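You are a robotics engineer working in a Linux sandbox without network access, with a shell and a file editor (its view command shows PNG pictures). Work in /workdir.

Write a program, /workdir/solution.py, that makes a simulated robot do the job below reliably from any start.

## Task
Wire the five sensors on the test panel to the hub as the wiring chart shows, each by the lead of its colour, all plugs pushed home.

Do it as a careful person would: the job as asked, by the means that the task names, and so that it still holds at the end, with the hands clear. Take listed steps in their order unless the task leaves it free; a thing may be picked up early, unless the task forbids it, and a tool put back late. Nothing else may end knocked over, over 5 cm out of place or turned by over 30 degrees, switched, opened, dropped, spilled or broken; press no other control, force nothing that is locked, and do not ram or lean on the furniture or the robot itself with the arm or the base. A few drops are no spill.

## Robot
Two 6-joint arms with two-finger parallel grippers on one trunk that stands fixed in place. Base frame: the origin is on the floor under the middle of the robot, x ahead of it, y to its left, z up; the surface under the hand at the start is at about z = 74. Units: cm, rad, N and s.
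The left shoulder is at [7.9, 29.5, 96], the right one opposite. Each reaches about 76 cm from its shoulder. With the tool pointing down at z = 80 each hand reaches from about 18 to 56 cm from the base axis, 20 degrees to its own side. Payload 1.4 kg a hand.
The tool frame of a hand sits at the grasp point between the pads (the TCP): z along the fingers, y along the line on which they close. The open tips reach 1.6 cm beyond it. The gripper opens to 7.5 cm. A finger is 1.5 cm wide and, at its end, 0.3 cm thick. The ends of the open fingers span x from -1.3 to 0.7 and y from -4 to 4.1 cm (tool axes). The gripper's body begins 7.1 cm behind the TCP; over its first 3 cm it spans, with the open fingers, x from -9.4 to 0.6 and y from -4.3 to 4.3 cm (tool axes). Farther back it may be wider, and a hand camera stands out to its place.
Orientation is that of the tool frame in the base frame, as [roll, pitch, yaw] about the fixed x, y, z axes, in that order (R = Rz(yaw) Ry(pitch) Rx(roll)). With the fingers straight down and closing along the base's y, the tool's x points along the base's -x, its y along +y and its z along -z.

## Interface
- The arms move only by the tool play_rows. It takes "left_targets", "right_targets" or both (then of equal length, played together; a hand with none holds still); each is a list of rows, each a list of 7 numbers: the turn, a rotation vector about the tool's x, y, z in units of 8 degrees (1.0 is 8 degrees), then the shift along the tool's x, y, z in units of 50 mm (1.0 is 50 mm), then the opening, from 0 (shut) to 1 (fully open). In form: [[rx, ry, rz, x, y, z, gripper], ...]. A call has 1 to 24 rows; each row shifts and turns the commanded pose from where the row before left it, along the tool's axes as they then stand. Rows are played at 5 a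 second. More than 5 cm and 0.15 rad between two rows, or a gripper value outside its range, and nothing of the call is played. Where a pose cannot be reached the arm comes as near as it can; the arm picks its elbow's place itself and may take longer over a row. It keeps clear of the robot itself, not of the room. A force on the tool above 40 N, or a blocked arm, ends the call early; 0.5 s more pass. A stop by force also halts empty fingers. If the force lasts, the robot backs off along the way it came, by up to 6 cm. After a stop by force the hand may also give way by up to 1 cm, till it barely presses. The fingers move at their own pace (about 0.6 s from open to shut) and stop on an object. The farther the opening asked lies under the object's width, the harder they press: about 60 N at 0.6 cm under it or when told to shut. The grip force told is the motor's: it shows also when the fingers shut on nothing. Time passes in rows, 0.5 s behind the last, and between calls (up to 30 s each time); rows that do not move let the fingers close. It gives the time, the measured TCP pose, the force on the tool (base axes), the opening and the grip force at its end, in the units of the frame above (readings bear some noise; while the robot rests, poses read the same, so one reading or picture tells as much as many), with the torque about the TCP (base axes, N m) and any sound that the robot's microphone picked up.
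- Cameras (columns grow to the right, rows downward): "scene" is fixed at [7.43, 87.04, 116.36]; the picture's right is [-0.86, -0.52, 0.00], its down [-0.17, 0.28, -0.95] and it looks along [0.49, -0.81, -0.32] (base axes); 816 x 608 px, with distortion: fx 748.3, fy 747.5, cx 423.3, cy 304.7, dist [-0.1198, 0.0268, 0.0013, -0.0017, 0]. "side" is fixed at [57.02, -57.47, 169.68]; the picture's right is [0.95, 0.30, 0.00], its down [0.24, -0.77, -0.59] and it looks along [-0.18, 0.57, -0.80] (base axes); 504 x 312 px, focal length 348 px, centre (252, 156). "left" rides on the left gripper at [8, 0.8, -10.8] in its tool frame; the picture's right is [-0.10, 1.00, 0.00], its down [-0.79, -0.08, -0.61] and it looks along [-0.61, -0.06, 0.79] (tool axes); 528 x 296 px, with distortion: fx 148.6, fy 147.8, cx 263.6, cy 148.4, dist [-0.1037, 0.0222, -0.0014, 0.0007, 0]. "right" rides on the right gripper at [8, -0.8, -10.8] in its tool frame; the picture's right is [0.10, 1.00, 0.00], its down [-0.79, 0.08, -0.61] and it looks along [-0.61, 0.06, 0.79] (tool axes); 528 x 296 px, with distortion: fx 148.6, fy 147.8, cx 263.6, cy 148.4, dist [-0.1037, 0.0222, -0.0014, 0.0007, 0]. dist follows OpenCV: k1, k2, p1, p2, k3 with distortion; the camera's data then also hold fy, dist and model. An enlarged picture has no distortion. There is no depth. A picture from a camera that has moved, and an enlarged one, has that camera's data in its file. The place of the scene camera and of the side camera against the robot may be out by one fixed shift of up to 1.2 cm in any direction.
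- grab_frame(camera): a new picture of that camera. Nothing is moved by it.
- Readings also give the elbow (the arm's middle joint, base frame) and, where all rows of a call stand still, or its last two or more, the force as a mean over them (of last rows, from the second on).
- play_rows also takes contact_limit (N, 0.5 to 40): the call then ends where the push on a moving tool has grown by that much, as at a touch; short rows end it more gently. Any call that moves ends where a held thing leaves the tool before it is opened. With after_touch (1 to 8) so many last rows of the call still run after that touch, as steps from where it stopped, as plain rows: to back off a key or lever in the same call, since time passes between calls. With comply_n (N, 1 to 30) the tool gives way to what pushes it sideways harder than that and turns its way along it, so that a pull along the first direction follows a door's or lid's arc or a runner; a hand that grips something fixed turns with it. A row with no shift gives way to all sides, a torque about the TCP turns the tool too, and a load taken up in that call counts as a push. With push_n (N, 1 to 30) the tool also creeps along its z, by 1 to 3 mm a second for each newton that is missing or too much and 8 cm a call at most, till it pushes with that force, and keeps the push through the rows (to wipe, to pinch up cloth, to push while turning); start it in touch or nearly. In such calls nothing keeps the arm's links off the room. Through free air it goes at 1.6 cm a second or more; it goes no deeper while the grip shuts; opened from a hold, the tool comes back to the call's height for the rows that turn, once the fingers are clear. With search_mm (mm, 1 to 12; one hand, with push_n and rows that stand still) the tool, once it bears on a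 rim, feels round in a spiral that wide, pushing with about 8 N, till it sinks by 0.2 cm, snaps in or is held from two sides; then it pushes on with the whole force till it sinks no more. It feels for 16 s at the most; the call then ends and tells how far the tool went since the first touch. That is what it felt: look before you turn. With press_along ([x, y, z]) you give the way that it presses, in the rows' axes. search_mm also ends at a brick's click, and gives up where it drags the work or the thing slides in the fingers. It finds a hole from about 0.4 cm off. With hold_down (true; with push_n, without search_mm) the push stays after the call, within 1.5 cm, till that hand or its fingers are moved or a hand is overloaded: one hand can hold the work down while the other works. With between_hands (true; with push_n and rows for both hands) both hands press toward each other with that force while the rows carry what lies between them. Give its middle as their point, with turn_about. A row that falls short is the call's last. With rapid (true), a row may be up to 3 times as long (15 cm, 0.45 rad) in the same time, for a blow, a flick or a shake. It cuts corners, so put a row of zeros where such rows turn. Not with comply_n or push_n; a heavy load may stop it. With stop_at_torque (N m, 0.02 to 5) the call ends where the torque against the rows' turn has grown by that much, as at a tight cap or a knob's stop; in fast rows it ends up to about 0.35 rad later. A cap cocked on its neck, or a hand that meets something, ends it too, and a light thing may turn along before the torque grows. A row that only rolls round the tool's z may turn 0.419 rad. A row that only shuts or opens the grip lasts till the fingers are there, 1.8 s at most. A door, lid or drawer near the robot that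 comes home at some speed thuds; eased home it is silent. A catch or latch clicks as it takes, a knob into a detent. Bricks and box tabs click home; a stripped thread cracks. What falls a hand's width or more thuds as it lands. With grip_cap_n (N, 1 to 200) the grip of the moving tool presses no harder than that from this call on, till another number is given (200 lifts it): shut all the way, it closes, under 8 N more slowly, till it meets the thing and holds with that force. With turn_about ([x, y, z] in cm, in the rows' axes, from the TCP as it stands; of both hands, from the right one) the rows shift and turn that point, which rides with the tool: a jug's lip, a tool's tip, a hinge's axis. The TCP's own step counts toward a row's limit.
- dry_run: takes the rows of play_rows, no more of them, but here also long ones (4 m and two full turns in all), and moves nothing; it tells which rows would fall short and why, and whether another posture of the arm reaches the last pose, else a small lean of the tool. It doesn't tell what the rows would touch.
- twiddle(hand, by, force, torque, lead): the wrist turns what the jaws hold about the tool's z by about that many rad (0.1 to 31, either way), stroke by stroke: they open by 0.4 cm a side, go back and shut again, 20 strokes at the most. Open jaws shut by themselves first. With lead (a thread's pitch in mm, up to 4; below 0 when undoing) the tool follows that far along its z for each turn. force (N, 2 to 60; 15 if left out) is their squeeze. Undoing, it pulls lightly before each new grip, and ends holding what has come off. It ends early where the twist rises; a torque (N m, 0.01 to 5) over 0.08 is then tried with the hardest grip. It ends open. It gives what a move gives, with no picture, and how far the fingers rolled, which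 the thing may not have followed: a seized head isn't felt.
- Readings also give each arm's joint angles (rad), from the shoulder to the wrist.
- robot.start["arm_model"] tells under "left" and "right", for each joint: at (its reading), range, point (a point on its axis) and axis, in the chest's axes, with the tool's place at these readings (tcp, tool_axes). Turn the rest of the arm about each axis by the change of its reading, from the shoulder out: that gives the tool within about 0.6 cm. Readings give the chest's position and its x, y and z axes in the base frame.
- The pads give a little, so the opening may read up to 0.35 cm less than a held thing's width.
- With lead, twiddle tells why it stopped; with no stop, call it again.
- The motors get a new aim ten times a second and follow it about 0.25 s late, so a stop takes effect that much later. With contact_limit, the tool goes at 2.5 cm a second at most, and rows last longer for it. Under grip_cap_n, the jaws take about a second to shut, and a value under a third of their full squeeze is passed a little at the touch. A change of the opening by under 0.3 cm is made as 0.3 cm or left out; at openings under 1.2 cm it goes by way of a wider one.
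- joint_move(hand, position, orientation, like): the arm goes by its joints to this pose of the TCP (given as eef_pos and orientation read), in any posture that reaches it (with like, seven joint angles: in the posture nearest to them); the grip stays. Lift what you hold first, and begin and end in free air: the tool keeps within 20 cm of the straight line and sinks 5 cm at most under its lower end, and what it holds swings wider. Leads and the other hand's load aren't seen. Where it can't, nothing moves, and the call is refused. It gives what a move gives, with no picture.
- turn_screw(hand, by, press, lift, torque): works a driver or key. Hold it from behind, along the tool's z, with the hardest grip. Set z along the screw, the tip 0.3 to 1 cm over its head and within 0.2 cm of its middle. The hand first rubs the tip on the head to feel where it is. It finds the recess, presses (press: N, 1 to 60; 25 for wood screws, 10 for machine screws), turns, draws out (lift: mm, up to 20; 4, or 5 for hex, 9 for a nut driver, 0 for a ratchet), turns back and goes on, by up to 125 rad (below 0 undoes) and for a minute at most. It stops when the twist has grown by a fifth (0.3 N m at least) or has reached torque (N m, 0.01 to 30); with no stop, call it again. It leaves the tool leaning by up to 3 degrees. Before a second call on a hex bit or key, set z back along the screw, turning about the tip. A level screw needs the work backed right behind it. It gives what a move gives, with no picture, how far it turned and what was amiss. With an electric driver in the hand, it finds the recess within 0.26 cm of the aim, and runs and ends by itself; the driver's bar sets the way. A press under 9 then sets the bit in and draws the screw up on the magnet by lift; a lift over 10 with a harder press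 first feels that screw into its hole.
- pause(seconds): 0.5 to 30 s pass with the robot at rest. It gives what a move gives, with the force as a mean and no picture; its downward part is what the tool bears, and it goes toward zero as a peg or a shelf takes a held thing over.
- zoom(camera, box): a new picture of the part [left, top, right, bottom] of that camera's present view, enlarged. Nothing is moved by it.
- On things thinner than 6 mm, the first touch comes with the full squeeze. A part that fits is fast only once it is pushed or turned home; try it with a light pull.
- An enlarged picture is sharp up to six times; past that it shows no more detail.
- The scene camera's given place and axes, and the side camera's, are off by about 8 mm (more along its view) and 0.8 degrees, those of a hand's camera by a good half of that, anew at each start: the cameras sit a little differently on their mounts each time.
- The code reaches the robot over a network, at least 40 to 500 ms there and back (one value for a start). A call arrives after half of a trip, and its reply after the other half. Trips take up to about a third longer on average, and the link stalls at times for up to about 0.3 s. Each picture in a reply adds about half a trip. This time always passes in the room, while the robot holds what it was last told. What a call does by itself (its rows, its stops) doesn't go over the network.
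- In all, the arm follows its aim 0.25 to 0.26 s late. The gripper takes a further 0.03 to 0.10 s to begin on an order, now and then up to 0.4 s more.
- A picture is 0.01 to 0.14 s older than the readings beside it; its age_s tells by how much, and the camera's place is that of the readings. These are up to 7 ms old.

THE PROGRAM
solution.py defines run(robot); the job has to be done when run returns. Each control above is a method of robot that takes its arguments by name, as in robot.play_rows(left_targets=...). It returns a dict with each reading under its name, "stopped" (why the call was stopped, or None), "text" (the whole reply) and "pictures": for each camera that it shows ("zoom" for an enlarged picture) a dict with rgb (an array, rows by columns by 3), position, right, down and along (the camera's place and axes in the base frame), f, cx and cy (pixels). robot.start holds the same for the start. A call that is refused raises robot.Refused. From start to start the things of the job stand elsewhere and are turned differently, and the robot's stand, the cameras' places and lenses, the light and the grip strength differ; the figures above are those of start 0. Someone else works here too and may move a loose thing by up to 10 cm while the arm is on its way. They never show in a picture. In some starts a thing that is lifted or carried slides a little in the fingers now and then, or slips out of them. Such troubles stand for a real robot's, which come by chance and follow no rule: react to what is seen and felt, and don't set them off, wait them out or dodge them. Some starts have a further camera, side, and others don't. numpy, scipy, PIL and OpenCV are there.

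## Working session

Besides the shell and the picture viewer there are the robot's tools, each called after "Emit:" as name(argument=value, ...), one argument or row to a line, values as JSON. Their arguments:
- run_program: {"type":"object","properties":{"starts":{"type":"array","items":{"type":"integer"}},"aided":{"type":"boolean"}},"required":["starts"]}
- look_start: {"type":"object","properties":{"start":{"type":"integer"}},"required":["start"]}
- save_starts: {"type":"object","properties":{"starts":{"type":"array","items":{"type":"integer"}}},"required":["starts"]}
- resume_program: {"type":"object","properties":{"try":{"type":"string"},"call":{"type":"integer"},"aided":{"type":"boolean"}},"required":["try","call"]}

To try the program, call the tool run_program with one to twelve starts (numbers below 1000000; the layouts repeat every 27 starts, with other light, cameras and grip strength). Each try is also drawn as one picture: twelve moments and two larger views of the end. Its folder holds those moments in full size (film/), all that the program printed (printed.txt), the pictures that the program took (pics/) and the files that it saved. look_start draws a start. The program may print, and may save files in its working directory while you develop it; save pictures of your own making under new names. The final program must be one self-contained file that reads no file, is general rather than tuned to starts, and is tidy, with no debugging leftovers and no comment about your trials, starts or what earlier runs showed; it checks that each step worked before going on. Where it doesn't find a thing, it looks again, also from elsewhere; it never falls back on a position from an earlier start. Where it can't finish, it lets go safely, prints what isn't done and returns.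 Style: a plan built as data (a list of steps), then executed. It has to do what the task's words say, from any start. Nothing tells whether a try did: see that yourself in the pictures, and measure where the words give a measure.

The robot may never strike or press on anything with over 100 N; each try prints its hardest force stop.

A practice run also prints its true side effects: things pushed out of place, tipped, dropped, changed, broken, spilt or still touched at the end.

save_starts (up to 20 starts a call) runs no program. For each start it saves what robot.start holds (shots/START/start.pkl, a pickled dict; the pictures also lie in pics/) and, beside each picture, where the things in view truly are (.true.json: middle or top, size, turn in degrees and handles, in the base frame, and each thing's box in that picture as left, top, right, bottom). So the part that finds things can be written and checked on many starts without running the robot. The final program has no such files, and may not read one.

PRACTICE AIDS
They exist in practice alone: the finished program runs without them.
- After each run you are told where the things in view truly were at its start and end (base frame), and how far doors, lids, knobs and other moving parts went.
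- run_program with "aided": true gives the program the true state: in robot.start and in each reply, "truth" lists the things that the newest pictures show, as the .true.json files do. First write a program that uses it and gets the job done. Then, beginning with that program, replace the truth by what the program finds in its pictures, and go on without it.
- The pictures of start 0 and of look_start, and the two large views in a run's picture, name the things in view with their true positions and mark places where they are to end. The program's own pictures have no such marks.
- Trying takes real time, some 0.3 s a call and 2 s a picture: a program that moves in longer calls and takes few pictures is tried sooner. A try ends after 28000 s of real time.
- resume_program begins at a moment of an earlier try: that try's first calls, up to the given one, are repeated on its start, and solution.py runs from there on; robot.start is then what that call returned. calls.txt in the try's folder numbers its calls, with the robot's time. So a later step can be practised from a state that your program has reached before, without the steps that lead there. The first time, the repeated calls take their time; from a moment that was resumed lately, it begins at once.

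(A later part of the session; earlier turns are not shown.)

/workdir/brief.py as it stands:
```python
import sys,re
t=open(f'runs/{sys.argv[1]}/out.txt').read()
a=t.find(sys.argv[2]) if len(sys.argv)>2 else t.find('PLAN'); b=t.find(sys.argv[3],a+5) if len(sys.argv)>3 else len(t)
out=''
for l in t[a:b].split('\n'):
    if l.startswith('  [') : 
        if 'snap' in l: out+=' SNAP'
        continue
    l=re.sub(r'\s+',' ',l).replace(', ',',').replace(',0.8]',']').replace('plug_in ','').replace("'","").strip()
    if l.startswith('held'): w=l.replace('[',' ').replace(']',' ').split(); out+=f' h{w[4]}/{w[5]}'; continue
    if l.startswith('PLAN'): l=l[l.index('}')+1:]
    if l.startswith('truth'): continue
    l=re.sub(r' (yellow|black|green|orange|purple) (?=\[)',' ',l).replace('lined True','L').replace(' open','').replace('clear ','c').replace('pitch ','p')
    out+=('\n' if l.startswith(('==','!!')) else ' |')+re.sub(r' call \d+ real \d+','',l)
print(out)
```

```bash
cd /workdir; python3 brief.py 019_start6; echo; echo ------; grep -n -i -E "force|stopped|block" runs/019_start9/out.txt | head; python3 brief.py 019_start9
```

```text
 | [(move_lead,yellow,36.0,51.0),(plug_in,black,P,1),(plug_in,black,4,1),(plug_in,purple,3,1),(plug_in,purple,D,1),(plug_in,orange,5,1),(plug_in,orange,B,1),(plug_in,green,1,1),(plug_in,green,C,1),(plug_in,yellow,A,1),(plug_in,yellow,2,1)]
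== move_lead yellow 36.0 51.0 0 |saw 31 [([-8.9,-4.9],-17),([-7.6,0.5],-17)] |placed 36 [ 1.43 -0.23 0. ] p0(-0,0.72) c0.53 (90,74.7) |took left [0] 3.0 [-1.25 0. -0.07] p-0 |hang ([-5.0,47.1,37.1],-3) [([-11.6,50.3,1.6],76.0),([-6.1,49.3,33.3],-90.0)] |put ([-8.0,41.1],-3) |saw 37 [([-12.1,47.3],17),([-8.2,40.8],10)]
== black P 1 0 |saw 40 [([-4.0,-21.8],-6),([-3.6,-16.3],-6)] |placed 45 [ 0.1 -0.03 0. ] p0(2,0.75) c0.50 (90,74.7) |took right [0] 3.0 [ 0.2 0. -0.07] p0 h0.18/0.35 h0.08/0.35 h0.08/0.39 |L 0.0 [-2.07 0.01 -0.11] SNAP
== black 4 1 0 |saw 49 [([-3.5,-16.3],4)] |placed 56 [ 0.22 -0.18 0. ] p0(3,0.71) c0.51 (90,74.7) |took right [0] 3.0 [ 0.1 0. -0.07] p0 h0.15/0.29 h0.18/0.30 h0.18/0.30 |L 0.0 [-1.94 0.03 0.03] SNAP
== purple 3 1 0 |saw 60 [([-5.6,17.2],-15),([-6.9,11.6],-15)] |placed 65 [-0.12 -0.16 0. ] p0(1,0.75) c0.68 (90,74.7) |took right [0] 3.0 [ 0.01 0. -0.07] p0 h0.15/0.72 h0.15/0.73 h0.18/0.76 h0.12/0.78 |L 0.0 [-1.9 0.02 0.1 ] h0.18/0.76 h0.15/0.77 h0.12/0.77 h0.15/0.77 |L 0.2 [-1.88 -0.1 0.13] SNAP
== purple D 1 0 |saw 74 [([-6.1,14.5],38)] |placed 78 [-0.19 -0.08 0. ] p0(1,0.77) c0.68 (90,74.7) |took right [0] 3.0 [ 0.13 0. -0.07] p-0 h0.08/0.76 h0.08/0.77 h0.1/0.77 h0.1/0.76 h0.05/0.75 |lined False 0.0 [-2.05 -0.07 -0.3 ] h0.1/0.77 h0.1/0.77 h0.12/0.78 h0.12/0.78 h0.12/0.77 |L 0.2 [-1.94 0.01 0.04] SNAP
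== orange 5 1 0 |saw 89 [([-3.0,-35.7],-24),([-0.9,-30.5],-25)] |NO SIGHT 93 |placed 94 [0.19 0.12 0. ] p0(-0,0.75) c0.72 (90,74.7) |took right [0] 3.0 [ 0.11 0. -0.07] p0 |hang ([-10.0,11.0,41.0],-3) [([-19.2,12.6,4.7],83.0),([-10.3,12.7,37.5],-90.0)] h0.13/0.76 h0.08/0.76 h0.15/0.76 h0.15/0.76 |L 0.0 [-1.99 -0.02 -0.07] SNAP
== orange B 1 0 |saw 99 [([-17.8,8.7],81)] |placed 103 [-0.06 -0.16 0. ] p0(1,0.74) c0.73 (90,74.8) |took right [0] 3.0 [-0.25 0. -0.07] p-0 h0.12/0.73 h0.12/0.74 h0.12/0.75 h0.12/0.74 h0.12/0.74 |L 0.0 [-2.02 -0.22 -0.13] h0.1/0.73 h0.12/0.74 h0.13/0.75 h0.12/0.76 h0.12/0.76 |L 0.2 [-1.97 0.03 0.27] SNAP
== green 1 1 0 |saw 114 [([-4.2,25.2],-21),([-2.5,30.6],-21)] |placed 119 [-0.06 0. 0. ] p0(0,0.73) c0.65 (90,74.7) |took left [0] 3.0 [ 0.08 0. -0.07] p0 h0.13/0.68 h0.13/0.69 h0.13/0.71 h0.18/0.72 |L 0.0 [-1.89 0.08 0.05] h0.1/0.69 h0.12/0.69 h0.13/0.71 h0.13/0.73 |L 0.2 [-1.71 0.03 0.19] SNAP
== green C 1 0 |saw 128 [([-7.7,20.4],38)] |placed 132 [ 0. -0.32 0. ] p0(-1,0.75) c0.65 (90,74.7) |took right [0] 3.0 [ 0.1 0. -0.07] p0 h0.08/0.70 h0.08/0.72 h0.15/0.71 |L 0.0 [-1.94 -0.1 -0.08] SNAP
== yellow A 1 0 |saw 136 [([-12.2,47.1],15),([-8.3,40.6],10)] |placed 141 [0.19 0. 0. ] p0(0,0.70) c0.67 (90,74.7) |took left [0] 3.0 [ 0.09 0. -0.07] p-0 h0.08/0.71 h0.08/0.72 |NO SIGHT 144 h0.08/0.72 h0.08/0.71 |NO SIGHT 146 h0.15/0.71 |L 0.0 [-1.63 0.02 0.08] h0.12/0.71 h0.12/0.71 h0.12/0.72 h0.08/0.72 h0.08/0.71 |L 0.2 [-1.78 0.07 0.17] h0.03/0.70 h0.08/0.70 |NO SIGHT 154 h0.08/0.70 |NO SIGHT 155 h0.03/0.72 h0.03/0.72 |lined False -0.2 [-1.94 0.22 -0.53]
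!! FAILED the yellow plug did not snap into A |put ([-8.0,18.0],-3)
== yellow A 1 1 |saw 157 [([-12.6,36.1],54),([-7.7,18.4],-11)] |placed 162 [-0.06 -0.24 0. ] p0(1,0.73) c0.66 (90,74.7) |took left [0] 3.0 [-0.04 0. -0.07] p-0 h0.18/0.71 h0.13/0.71 h0.13/0.72 |L 0.0 [-1.6 0.01 -0.06] SNAP
== yellow 2 1 0 |saw 166 [([-12.5,35.4],64)] |NO SIGHT 169 |placed 170 [-0.13 0.08 0. ] p0(2,0.72) c0.68 (90,74.7) |took left [0] 3.0 [-0.12 0. -0.07] p-0 h0.03/0.66 h0.05/0.67 h0.05/0.69 |L 0.0 [-1.74 0.09 0.05] SNAP
== inspect 0 |depth 174 B orange -0.06 |depth 174 1 green -0.0 |depth 174 A yellow -0.01 |depth 175 4 black 0.05 |depth 175 3 purple -0.0 |depth 175 2 yellow -0.06 |depth 176 D purple -0.01 |depth 176 5 orange -0.06 |depth 176 C green 0.11 |depth 177 P black 0.11 |END calls 478 real 1751 |

------
61:  [85 t=128.4 play_rows l n=8 {'contact_limit': 5}] [34.45, 28.16, 75.43] F=[0.3, -0.4, -0.1] gap=1.37 stopped in row 8 (left hand): the force on the tool passed its limit at 40 N (the readings are from after the stop); the commanded pose is now the measured one ['stops so far: 1, the hardest at 40 N', 'stopped in row 8 (left hand): the force on the tool passed its limit at 40 N (the readings are from after the stop); the commanded pose is now the measured one']
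76:  [103 t=150.8 play_rows r n=10 {'contact_limit': 5}] [43.49, -27.29, 75.42] F=[0.6, 0.3, 0.4] gap=3.0 stopped in row 9 (right hand): the force on the tool changed by as much as was asked; the commanded pose now lies on the row's line, as far along as the tool got ['stops so far: 1, the hardest at 40 N', "stopped in row 9 (right hand): the force on the tool changed by as much as was asked; the commanded pose now lies on the row's line, as far along as the tool got"]
91:  [116 t=167.0 play_rows r n=20 ] [46.12, -30.54, 78.54] F=[2.1, 0.1, -6.5] gap=1.37 stopped in row 10 (right hand): the arm was blocked; the commanded pose is now the measured one ['heard: snap', 'stops so far: 2, the hardest at 40 N', 'stopped in row 10 (right hand): the arm was blocked; the commanded pose is now the measured one']
102:  [128 t=182.7 play_rows r n=10 {'contact_limit': 5}] [40.35, -22.39, 75.36] F=[0.2, 0.6, 0.5] gap=2.98 stopped in row 9 (right hand): the force on the tool changed by as much as was asked; the commanded pose now lies on the row's line, as far along as the tool got ['stops so far: 2, the hardest at 40 N', "stopped in row 9 (right hand): the force on the tool changed by as much as was asked; the commanded pose now lies on the row's line, as far along as the tool got"]
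117:  [141 t=199.0 play_rows r n=20 ] [43.7, -12.4, 77.16] F=[-2.0, -1.0, -0.7] gap=1.37 stopped in row 10 (right hand): the arm was blocked; the commanded pose is now the measured one ['stops so far: 3, the hardest at 40 N', 'stopped in row 10 (right hand): the arm was blocked; the commanded pose is now the measured one']
129:  [152 t=210.3 play_rows r n=20 ] [46.33, -11.73, 78.71] F=[-1.2, 0.2, -2.4] gap=1.37 stopped in row 10 (right hand): the arm was blocked; the commanded pose is now the measured one ['heard: snap', 'stops so far: 4, the hardest at 40 N', 'stopped in row 10 (right hand): the arm was blocked; the commanded pose is now the measured one']
141:  [166 t=230.8 play_rows l n=10 {'contact_limit': 5}] [45.67, 3.9, 75.33] F=[0.2, 0.5, -0.3] gap=2.98 stopped in row 10 (left hand): the force on the tool changed by as much as was asked; the commanded pose now lies on the row's line, as far along as the tool got ['stops so far: 4, the hardest at 40 N', "stopped in row 10 (left hand): the force on the tool changed by as much as was asked; the commanded pose now lies on the row's line, as far along as the tool got"]
147:  [171 t=240.8 play_rows l n=8 {'contact_limit': 5}] [40.52, -3.7, 75.38] F=[0.4, 0.7, 0.0] gap=1.37 stopped in row 8 (left hand): the force on the tool changed by as much as was asked; the commanded pose now lies on the row's line, as far along as the tool got ['stops so far: 4, the hardest at 40 N', "stopped in row 8 (left hand): the force on the tool changed by as much as was asked; the commanded pose now lies on the row's line, as far along as the tool got"]
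158:  [185 t=261.6 play_rows r n=10 {'contact_limit': 5}] [40.74, -4.51, 75.17] F=[0.5, 0.3, 0.5] gap=2.98 stopped in row 9 (right hand): the force on the tool changed by as much as was asked; the commanded pose now lies on the row's line, as far along as the tool got ['stops so far: 4, the hardest at 40 N', "stopped in row 9 (right hand): the force on the tool changed by as much as was asked; the commanded pose now lies on the row's line, as far along as the tool got"]
174:  [200 t=279.1 play_rows r n=20 ] [46.34, -8.03, 78.6] F=[0.1, 0.2, -3.6] gap=1.37 stopped in row 11 (right hand): the arm was blocked; the commanded pose is now the measured one ['heard: snap', 'stops so far: 5, the hardest at 40 N', 'stopped in row 11 (right hand): the arm was blocked; the commanded pose is now the measured one']
 | [(move_lead,yellow,36.0,51.0),(plug_in,black,P,1),(plug_in,black,4,1),(plug_in,purple,3,1),(plug_in,purple,D,1),(plug_in,orange,5,1),(plug_in,orange,B,1),(plug_in,green,1,1),(plug_in,green,C,1),(plug_in,yellow,A,1),(plug_in,yellow,2,1)]
== move_lead yellow 36.0 51.0 0 |saw 33 [([-4.4,-6.6],7),([-5.1,-1.0],8)] |placed 38 [0.25 0.08 0. ] p0(0,0.76) c0.67 (90,74.7) |took left [4] 3.0 [-0.22 0.09 -0.07] p-1 |hang ([-11.1,42.0,37.0],0) [([-20.7,40.9,1.8],67.0),([-11.1,40.8,33.2],-111.0)] |put ([-14.1,35.9],0) |saw 39 [([-15.6,46.9],18),([-14.0,35.6],-11)]
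== black P 1 0 |saw 42 [([-8.2,-14.8],32),([-5.2,-19.5],33)] |placed 47 [ 0.07 -0.03 0. ] p0(2,0.83) c0.58 (90,74.7) |took right [0] 3.0 [-0.02 0. -0.07] p-0 h0.05/0.36 h-0.15/0.35 h-0.03/0.38 h0.08/0.44 |L 0.0 [-1.66 -0.02 0.08] SNAP
== black 4 1 0 |saw 52 [([-8.2,-14.5],32)] |placed 56 [ 0.18 -0.12 0. ] p0(3,0.85) c0.57 (90,74.7) |took right [0] 3.0 [ 0.06 0. -0.07] p-0 h-0.4/0.32 h-0.42/0.30 h0.05/0.23 h-0.88/0.22 |L 0.0 [-1.67 0.03 0.11] h-0.62/0.30 h0.03/0.24 h-0.83/0.23 h-0.83/0.21 |L 0.2 [-1.71 -0.02 0.15] SNAP
== purple 3 1 0 |saw 65 [([-5.9,16.4],31),([-3.0,11.7],31)] |placed 70 [ 0.06 -0.08 0. ] p0(0,0.73) c0.71 (90,74.7) |took left [4] 3.0 [ 0.01 -0. -0.07] p-0 |put ([-8.0,3.6],0) |saw 71 [([-6.1,16.6],19),([-7.9,3.2],-22)] |placed 76 [0.12 0.08 0. ] p0(-1,0.79) c0.70 (90,74.7) |took right [0] 3.0 [-0.03 0. -0.07] p-0 h0.12/0.65 h0.12/0.66 h0.12/0.68 h0.12/0.69 |L 0.0 [-1.65 0.09 -0.09] SNAP
== purple D 1 0 |saw 81 [([-6.6,14.9],42)] |placed 85 [-0. -0.28 0. ] p0(0,0.79) c0.69 (90,74.7) |took right [0] 3.0 [-0.1 0. -0.07] p-0 h0.08/0.70 h0.08/0.70 h0.08/0.70 |L 0.0 [-1.65 0. -0.06] SNAP
== orange 5 1 0 |saw 89 [([-7.4,-29.2],6),([-6.7,-34.7],7)] |placed 94 [0.06 0.08 0. ] p0(1,0.76) c0.71 (90,74.7) |took right [0] 3.0 [ 0.05 0. -0.07] p-0 |hang ([-10.0,11.0,41.0],0) [([-17.3,8.6,4.6],84.0),([-10.0,11.0,37.5],-90.0)] h0.1/0.70 h0.08/0.71 h0.08/0.73 h0.08/0.72 |L 0.0 [-1.82 -0.04 -0.04] SNAP
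== orange B 1 0 |saw 99 [([-16.9,6.6],74)] |placed 103 [-0. -0.2 0. ] p0(1,0.74) c0.73 (90,74.8) |took right [0] 3.0 [-0.19 0. -0.07] p-0 h0.15/0.68 h0.15/0.68 h0.15/0.69 h0.08/0.71 |L 0.0 [-1.67 0.08 -0.05] SNAP
== green 1 1 0 |saw 108 [([10.5,34.0],-11),([9.5,28.6],-11)] |placed 113 [-0.13 -0.1 0. ] p0(1,0.72) c0.61 (90,74.7) |took left [0] 3.0 [-0.05 0. -0.07] p-1 h0.1/0.54 h0.12/0.55 h0.08/0.57 h0.08/0.59 h0.12/0.60 |L 0.0 [-1.79 -0.07 -0.06] SNAP
== green C 1 0 |saw 119 [([-9.4,25.3],59)] |NO SIGHT 122 |placed 123 [0.06 0.12 0. ] p0(1,0.80) c0.68 (90,74.7) |took right [0] 3.0 [-0.23 0. -0.07] p0 h0.08/0.64 h0.08/0.65 h0.1/0.67 |L 0.0 [-1.82 0.06 0.07] SNAP
== yellow A 1 0 |saw 127 [([-13.8,35.6],-12),([-15.5,46.9],18)] |placed 132 [ 0. -0.12 0. ] p0(1,0.72) c0.68 (90,74.7) |took left [0] 3.0 [ 0.09 0. -0.07] p-0 h0.08/0.66 h0.1/0.67 h0.12/0.67 h0.08/0.66 |L 0.0 [-1.67 -0.05 -0. ] SNAP
== yellow 2 1 0 |saw 137 [([-14.7,34.6],73)] |NO SIGHT 140 |placed 141 [ 0.5 -0.12 0. ] p0(1,0.72) c0.70 (90,74.7) |took left [0] 3.0 [ 0.08 0. -0.07] p-0 h0.03/0.68 h0.03/0.63 h0./0.64 h0./0.64 |L 0.0 [-1.76 -0.09 0.04] SNAP
== inspect 0 |depth 146 B orange -0.0 |depth 146 1 green 0.05 |depth 146 A yellow -0.06 |depth 147 4 black 0.0 |depth 147 3 purple -0.06 |depth 147 2 yellow -0.06 |depth 148 D purple -0.0 |depth 148 5 orange -0.06 |depth 148 C green 0.11 |depth 149 P black 0.12 |END calls 400 real 1620 |
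```

View /workdir/runs/019_start9/film.png

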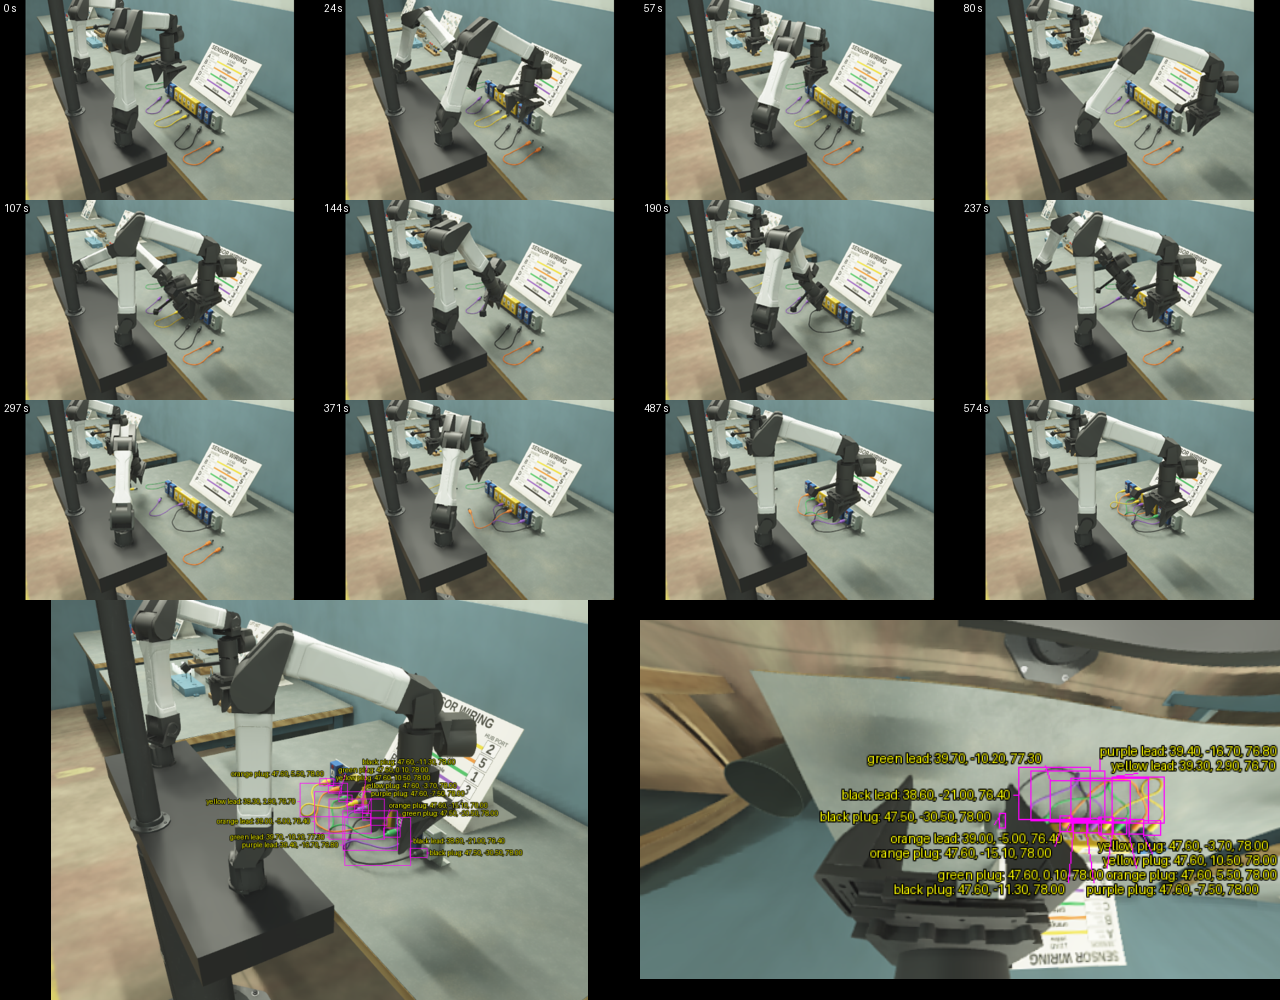

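```bash
cd /workdir; sed -n 52,66p runs/019_start9/out.txt | cut -c1-260; echo; sed -n 80,93p runs/019_start9/out.txt | cut -c1-260; cat src/c_rig.py
```

```text
  [77 t=107.0 play_rows l n=9 {'contact_limit': 5}] [44.29, -13.91, 75.45] F=[-0.9, 0.3, 3.8] gap=2.98  
  [78 t=108.6 play_rows l n=3 ] [44.39, -13.91, 75.45] F=[-0.14, 0.14, 2.31] gap=1.38  
  [79 t=110.0 play_rows l n=4 ] [42.63, -13.34, 76.76] F=[-0.6, 0.4, 0.5] gap=1.38  
   took left [4] open 3.0 [-0.22  0.09 -0.07] pitch -1
  [80 t=115.7 play_rows l n=24 ] [37.69, 0.41, 111.22] F=[-0.4, 0.8, -2.2] gap=1.37  
  [81 t=120.8 play_rows l n=22 ] [37.11, 33.87, 111.52] F=[-0.22, -0.32, -0.98] gap=1.37  
   hang ([-11.1, 42.0, 37.0], 0) [([-20.7, 40.9, 1.8], 67.0), ([-11.1, 40.8, 33.2], -111.0)]
  [83 t=125.0 play_rows l n=16 ] [34.53, 28.38, 81.78] F=[0.0, -0.3, -0.1] gap=1.37  
  [84 t=126.3 play_rows l n=3 ] [34.29, 28.23, 77.43] F=[0.5, 0.9, -0.1] gap=1.37  
  [85 t=128.4 play_rows l n=8 {'contact_limit': 5}] [34.45, 28.16, 75.43] F=[0.3, -0.4, -0.1] gap=1.37 stopped in row 8 (left hand): the force on the tool passed its limit at 40 N (the readings are from after the stop); the commanded pose is now the measured o
  [86 t=129.7 play_rows l n=2 ] [34.4, 28.05, 75.42] F=[-1.04, -0.09, 2.44] gap=2.98  ['stops so far: 1, the hardest at 40 N']
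  [87 t=131.2 play_rows l n=4 ] [33.74, 27.99, 82.04] F=[0.1, 0.6, -0.1] gap=2.98  ['stops so far: 1, the hardest at 40 N']
   put ([-14.1, 35.9, 0.8], 0)
  [88 t=134.1 play_rows l n=11 ] [35.84, 27.45, 90.94] F=[-1.43, -0.04, -0.52] gap=2.38  ['stops so far: 1, the hardest at 40 N']
   saw 39 yellow [([-15.6, 46.9, 0.8], 18), ([-14.0, 35.6, 0.8], -11)]

  [106 t=156.6 play_rows r n=11 ] [41.91, -30.44, 82.12] F=[-0.7, 0.1, -0.3] gap=1.38  ['stops so far: 1, the hardest at 40 N']
  [107 t=157.9 play_rows r n=3 ] [42.54, -30.5, 78.69] F=[-0.3, 0.1, -0.1] gap=1.38  ['stops so far: 1, the hardest at 40 N']
   held 48 [ 0.22 -0.06  0.05] 0.36
  [109 t=159.4 play_rows r n=2 ] [43.23, -30.53, 78.13] F=[-0.6, -0.1, -0.3] gap=1.38  ['stops so far: 1, the hardest at 40 N']
   held 49 [ 0.15 -0.19 -0.15] 0.35
  [111 t=160.9 play_rows r n=2 ] [44.66, -30.45, 78.55] F=[-1.1, 0.2, 0.3] gap=1.37  ['stops so far: 1, the hardest at 40 N']
   held 50 [ 0.34 -0.08 -0.03] 0.38
  [113 t=162.3 play_rows r n=2 ] [44.61, -30.47, 78.49] F=[-0.1, 0.2, -0.5] gap=1.37  ['stops so far: 1, the hardest at 40 N']
   held 51 [ 0.11 -0.08  0.08] 0.44
   lined True 0.0 [-1.66 -0.02  0.08]
  [115 t=164.4 play_rows r n=5 ] [45.32, -30.44, 78.28] F=[-6.4, -0.3, 5.4] gap=1.37  ['stops so far: 1, the hardest at 40 N']
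  [116 t=167.0 play_rows r n=20 ] [46.12, -30.54, 78.54] F=[2.1, 0.1, -6.5] gap=1.37 stopped in row 10 (right hand): the arm was blocked; the commanded pose is now the measured one ['heard: snap', 'stops so far: 2, the hardest at 40 N', 'stopped in row 10 (rig
  [117 t=168.3 play_rows r n=2 ] [46.5, -30.55, 78.65] F=[0.86, -0.01, -0.59] gap=2.38  ['stops so far: 2, the hardest at 40 N']
  [118 t=169.8 play_rows r n=4 ] [45.96, -30.62, 85.63] F=[1.5, -0.1, -0.5] gap=2.38  ['stops so far: 2, the hardest at 40 N']

JOINTS = [0, 1, 3, 4, 5, 6]
STIFFNESS = np.array([80.0, 80.0, 80.0, 10.0, 10.0, 10.0])
FULL_OPENING = 7.5
FINGERTIP = np.array([0.6, 0.0, 1.45])


class Failed(Exception):
    """A step did not work; the text says what was seen or felt."""


def read_pose(reply, side):
    return pose(Rotation.from_euler("xyz", reply[side + "_orientation"]).as_matrix(), reply[side + "_eef_pos"])


def rows_through(path, step):
    """Rows (turn, shift) in the tool's own axes that lead straight from pose to pose."""
    rows = []
    for here, there in zip(path, path[1:]):
        spin, way = rotvec(inverse(here) @ there), there[:3, 3] - here[:3, 3]
        count = int(max(1, np.ceil(np.linalg.norm(way) / step), np.ceil(np.linalg.norm(spin) / 0.14)))
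        rows += [np.r_[spin, way @ here[:3, :3] @ turn(spin * k / count)] / count for k in range(count)]
    return rows


class Arm:
    """The kinematics of one arm, in the terms of its own readings."""

    def __init__(self, start, side):
        model = start["arm_model"][side]
        chest = pose(np.array(start["chest axes"]).T, start["chest position"])
        self.axes = unit(np.array(model["axis"])[JOINTS]) @ chest[:3, :3].T
        self.points = carry(chest, np.array(model["point"])[JOINTS])
        self.zero = np.array(model["at"])[JOINTS]
        self.limits = np.array(model["range"])[JOINTS]
        self.tool = chest @ pose(Rotation.from_matrix(np.array(model["tool_axes"]).T).as_matrix(), model["tcp"])
        self.mount = inverse(read_pose(start, side)) @ Picture(start["pictures"][side]).frame
        self.camera = self.mount.copy()

    def chain(self, angles):
        """The tool's pose, and each joint's axis and a point on it."""
        frame, axes, points = np.eye(4), [], []
        for axis, point, angle in zip(self.axes, self.points, angles - self.zero):
            axes.append(frame[:3, :3] @ axis)
            points.append(carry(frame, point))
            spin = turn(axis * angle)
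            frame = frame @ pose(spin, point - spin @ point)
        return frame @ self.tool, np.array(axes), np.array(points)

    def solve(self, goal):
        """Joint angles for a pose of the tool, and their room to the limits (below 0: out of reach)."""
        wrist = carry(goal @ inverse(self.tool), self.points[5]) - self.points[0]
        angles = np.array([np.arctan2(wrist[1], wrist[0]) * self.axes[0, 2], 0.8, 1.7, 0.2, np.pi / 2, 0.0])
        bearing = wrap(np.arctan2(goal[1, 2] - goal[1, 0], goal[0, 2] - goal[0, 0]) - np.arctan2(wrist[1], wrist[0]))
        angles[5] = bearing * self.axes[5, 2]
        for _ in range(25):
            frame, axes, points = self.chain(angles)
            gap = np.r_[20 * cv2.Rodrigues(goal[:3, :3] @ frame[:3, :3].T)[0].ravel(), goal[:3, 3] - frame[:3, 3]]
            if np.linalg.norm(gap) < 0.02:
                break
            jacobian = np.c_[20 * axes, np.cross(axes, frame[:3, 3] - points)].T
            step = jacobian.T @ np.linalg.solve(jacobian @ jacobian.T + np.eye(6), gap)
            angles = angles + step / max(1, abs(step).max() / 0.4)
        else:
            return angles, -1.0
        return angles, min((angles - self.limits[:, 0]).min(), (self.limits[:, 1] - angles).min(), angles[2] - 0.45)

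    def error(self, angles, values):
        """What the joints' offsets and their sag under the arm's weight do to the tool's pose."""
        _, axes, points = self.chain(angles)
        levers = [np.cross(points[4] - points[j], -UP) @ axes[j] / 40 for j in (1, 2, 3)]
        frame = np.eye(4)
        for axis, point, angle in zip(axes, points, values[:6] + np.r_[0, values[6:9] * levers, 0, 0]):
            spin = turn(axis * angle)
            frame = frame @ pose(spin, point - spin @ point)
        return frame


class Calibration:
    """A Kalman filter for the panel's place and for how far each hand truly is from its reading.

    For each arm it holds the joints' offsets (6), their sag (3), the camera's mount (6) and a
    slack (6) that is forgotten as the arm moves on.
    """

    SLACK = np.r_[[0.005] * 3, [0.1] * 3]
    ARM = np.r_[0.015, 0.015, 0.015, 0.03, 0.03, 0.06, [0.012] * 3, [0.008] * 3, [0.15] * 3, SLACK]
    FIRST = {"left": 4, "right": 25}

    def __init__(self, arms, table):
        self.arms = arms
        self.mean = np.r_[52.0, 0.0, table + SOCKET_HEIGHT, 0.0, np.zeros(42)]
        self.spread = np.diag(np.r_[30, 30, 0.5, 0.5, self.ARM, self.ARM] ** 2)

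    def panel(self, state=None):
        state = self.mean if state is None else state
        return pose(turn([0, 0, state[3]]), state[:3])

    def ends(self, side, angles, state=None):
        """The true pose of the hand is before @ reading @ after."""
        values = (self.mean if state is None else state)[self.FIRST[side]:][:21]
        return self.arms[side].error(angles, values), twist(values[9:15] + values[15:21])

    def hand(self, side, reading, angles, state=None):
        before, after = self.ends(side, angles, state)
        return before @ reading @ after

    def moved(self, side, distance):
        keep = np.ones(len(self.mean))
        slack = np.arange(15, 21) + self.FIRST[side]
        keep[slack] = np.exp(-distance / 25)
        self.mean *= keep
        self.spread *= np.outer(keep, keep)
        self.spread[slack, slack] += self.SLACK ** 2 * (1 - keep[slack] ** 2)

    def update(self, misfit, noise, gate):
        """Take in a measurement, given as its misfit for any state, unless it is too unlikely."""
        state = self.mean.copy()
        for _ in range(3):
            gap = misfit(state)
            slope = np.array([misfit(state + step) - gap for step in 1e-5 * np.eye(len(state))]).T / 1e-5
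            surprise = gap + slope @ (self.mean - state)
            doubt = slope @ self.spread @ slope.T + noise
            gain = self.spread @ slope.T @ np.linalg.inv(doubt)
            state = self.mean - gain @ surprise
        if surprise @ np.linalg.solve(doubt, surprise) > gate:
            return False
        self.mean, self.spread = state, self.spread - gain @ doubt @ gain.T
        return True


class Rig:
    """Moves the hands and takes pictures, all in true (calibrated) poses."""

    def __init__(self, robot):
        self.robot, self.reply = robot, robot.start
        self.arms = {side: Arm(robot.start, side) for side in SIDES}
        self.calibration = Calibration(self.arms, 74.0)
        self.opening = {side: FULL_OPENING for side in SIDES}
        self.snaps = 0

    @property
    def panel(self):
        return self.calibration.panel()

    @property
    def table(self):
        return self.calibration.mean[2] - SOCKET_HEIGHT

    def angles(self, side):
        return np.array(self.reply[side + "_joint angles"])[JOINTS]

    def hand(self, side):
        return self.calibration.hand(side, read_pose(self.reply, side), self.angles(side))

    def gap(self, side):
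        return self.reply[side + "_opening"]

    def reaches(self, side, goal, room=0.06):
        return self.arms[side].solve(goal)[1] > room

    def play(self, side, rows, **options):
        """Play rows (turn in rad, shift in cm); returns why the call was stopped, if it was."""
        grip = float(np.clip(self.opening[side] / FULL_OPENING, 0, 1))
        rows = [[*map(float, np.r_[np.degrees(row[:3]) / 8, np.array(row[3:]) / 5]), grip] for row in rows]
        for first in range(0, len(rows), 24):
            before = read_pose(self.reply, side)
            self.reply = self.robot.play_rows(**{side + "_targets": rows[first:first + 24]}, **options)
            change = inverse(before) @ read_pose(self.reply, side)
            self.calibration.moved(side, 0.5 + np.linalg.norm(change[:3, 3]) + 40 * np.linalg.norm(rotvec(change)))
            self.snaps += "snap" in self.reply["text"]
            if self.reply["stopped"]:
                break
        return self.reply["stopped"]

    def move(self, side, *goals, opening=None, step=3.0, rest=1, **options):
        """Go in straight lines through these true poses."""
        if opening is not None:
            self.opening[side] = opening
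        path = [read_pose(self.reply, side)] + [self.as_read(side, goal) for goal in goals]
        return self.play(side, rows_through(path, step) + [np.zeros(6)] * rest, **options)

    def as_read(self, side, goal):
        before, after = self.calibration.ends(side, self.arms[side].solve(goal)[0])
        return inverse(before) @ goal @ inverse(after)

    def press(self, side, point, direction, forces):
        """Push at a point with these forces in turn, by winding up each soft joint as the force needs it."""
        arm, angles = self.arms[side], self.angles(side)
        start, axes, points = arm.chain(angles)
        windup = np.cross(axes, point - points) @ direction / 100 / STIFFNESS
        path = [start] + [arm.chain(angles + force * windup)[0] for force in forces]
        return self.play(side, rows_through(path, 4.5))

    def grip(self, side, opening, rows=2):
        self.opening[side] = opening
        self.play(side, [np.zeros(6)] * rows)
        return self.gap(side)

    def shoot(self, side, box):
        """An enlarged picture from a hand's camera, with the camera's true pose."""
        for _ in range(4):
            picture = Picture(self.robot.zoom(camera=side, box=[int(round(edge)) for edge in box])["pictures"]["zoom"])
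            picture.side, picture.angles = side, self.angles(side)
            picture.reading = picture.frame @ inverse(self.arms[side].mount)
            if np.linalg.norm(picture.reading[:3, 3] - self.reply[side + "_eef_pos"]) < 0.15:
                break
            self.reply = self.robot.pause(seconds=0.5)
        picture.frame = self.camera(picture)
        return picture

    def camera(self, picture, state=None):
        hand = self.calibration.hand(picture.side, picture.reading, picture.angles, state)
        return hand @ self.arms[picture.side].camera

    def look(self, side, point, zoom):
        """A picture about a point in the room, enlarged by zoom."""
        lens = self.robot.start["pictures"][side]
        size = np.array(lens["rgb"].shape[1::-1])
        local = carry(inverse(self.hand(side) @ self.arms[side].camera), point)
        flat = local[:2] / max(local[2], 1.0)
        flat *= 1 + lens.get("dist", [0])[0] * min(flat @ flat, 1.5)
        half = size / zoom / 2
        middle = np.clip(flat * lens["f"] + [lens["cx"], lens["cy"]], half, size - half)
        return self.shoot(side, np.r_[middle - half, middle + half])

    def sight_panel(self, picture, wide=False):
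        """Improve the calibration by a picture of the panel; tells whether it was recognised."""
        expected = inverse(picture.frame) @ self.panel
        for search in ([True] if wide else [None, False]):
            guess = expected if search is None else match_face(picture, expected, search)
            seen, noise, support = fit_face(picture, guess)

            def misfit(state):
                gap = inverse(seen) @ inverse(self.camera(picture, state)) @ self.calibration.panel(state)
                return np.r_[rotvec(gap), gap[:3, 3]]

            floor = np.diag(np.r_[[0.001] * 3, [0.015] * 3] ** 2)
            if support >= (50 if search is None else 70) and self.calibration.update(misfit, noise + floor, 45):
                picture.frame = self.camera(picture)
                return True
        return False

    def find_fingertips(self, side):
        """Measure where the fingertips are as the hand's camera sees them, against the bare table."""
        arm, views = self.arms[side], []
        for opening in (FULL_OPENING, 4.6, 1.8):
            gap = self.grip(side, opening, rows=3)
            picture = self.look(side, carry(self.hand(side), FINGERTIP), 4)
            views.append((picture, cv2.GaussianBlur(picture.rgb.max(2), (0, 0), 1), gap))
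        bare = np.max([grey for _, grey, _ in views], 0)
        tips = []
        for picture, grey, gap in views:
            parts = ndimage.label(ndimage.binary_opening(grey < 0.72 * bare, iterations=2))[0]
            rows, columns = np.nonzero(parts)
            scale = picture.f / np.linalg.norm(FINGERTIP - arm.mount[:3, 3])
            for sign in (-1, 1):
                point = FINGERTIP + [0, sign * (gap / 2 + 0.15), 0]
                u, v = picture.project(point, arm.mount)
                near = (abs(columns - u) < 1.2 * scale) & (abs(rows - v) < 1.4 * scale)
                if near.any():
                    finger = parts[rows, columns] == np.bincount(parts[rows, columns][near]).argmax()
                    top = rows[finger].min()
                    tips.append((picture, point, [columns[finger & (rows <= top + 0.12 * scale)].mean(), top]))

        def misfit(shift):
            return np.ravel([picture.project(point, shifted(arm.mount, shift)) - at for picture, point, at in tips])

        if len(tips) < 5:
            return False
        fit = least_squares(misfit, least_squares(misfit, np.zeros(3), loss="soft_l1").x, loss="cauchy")
        if (abs(fit.fun).reshape(-1, 2).max(1) < 2.5).sum() < 5:
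            return False
        arm.camera = shifted(arm.mount, fit.x)
        return True
```

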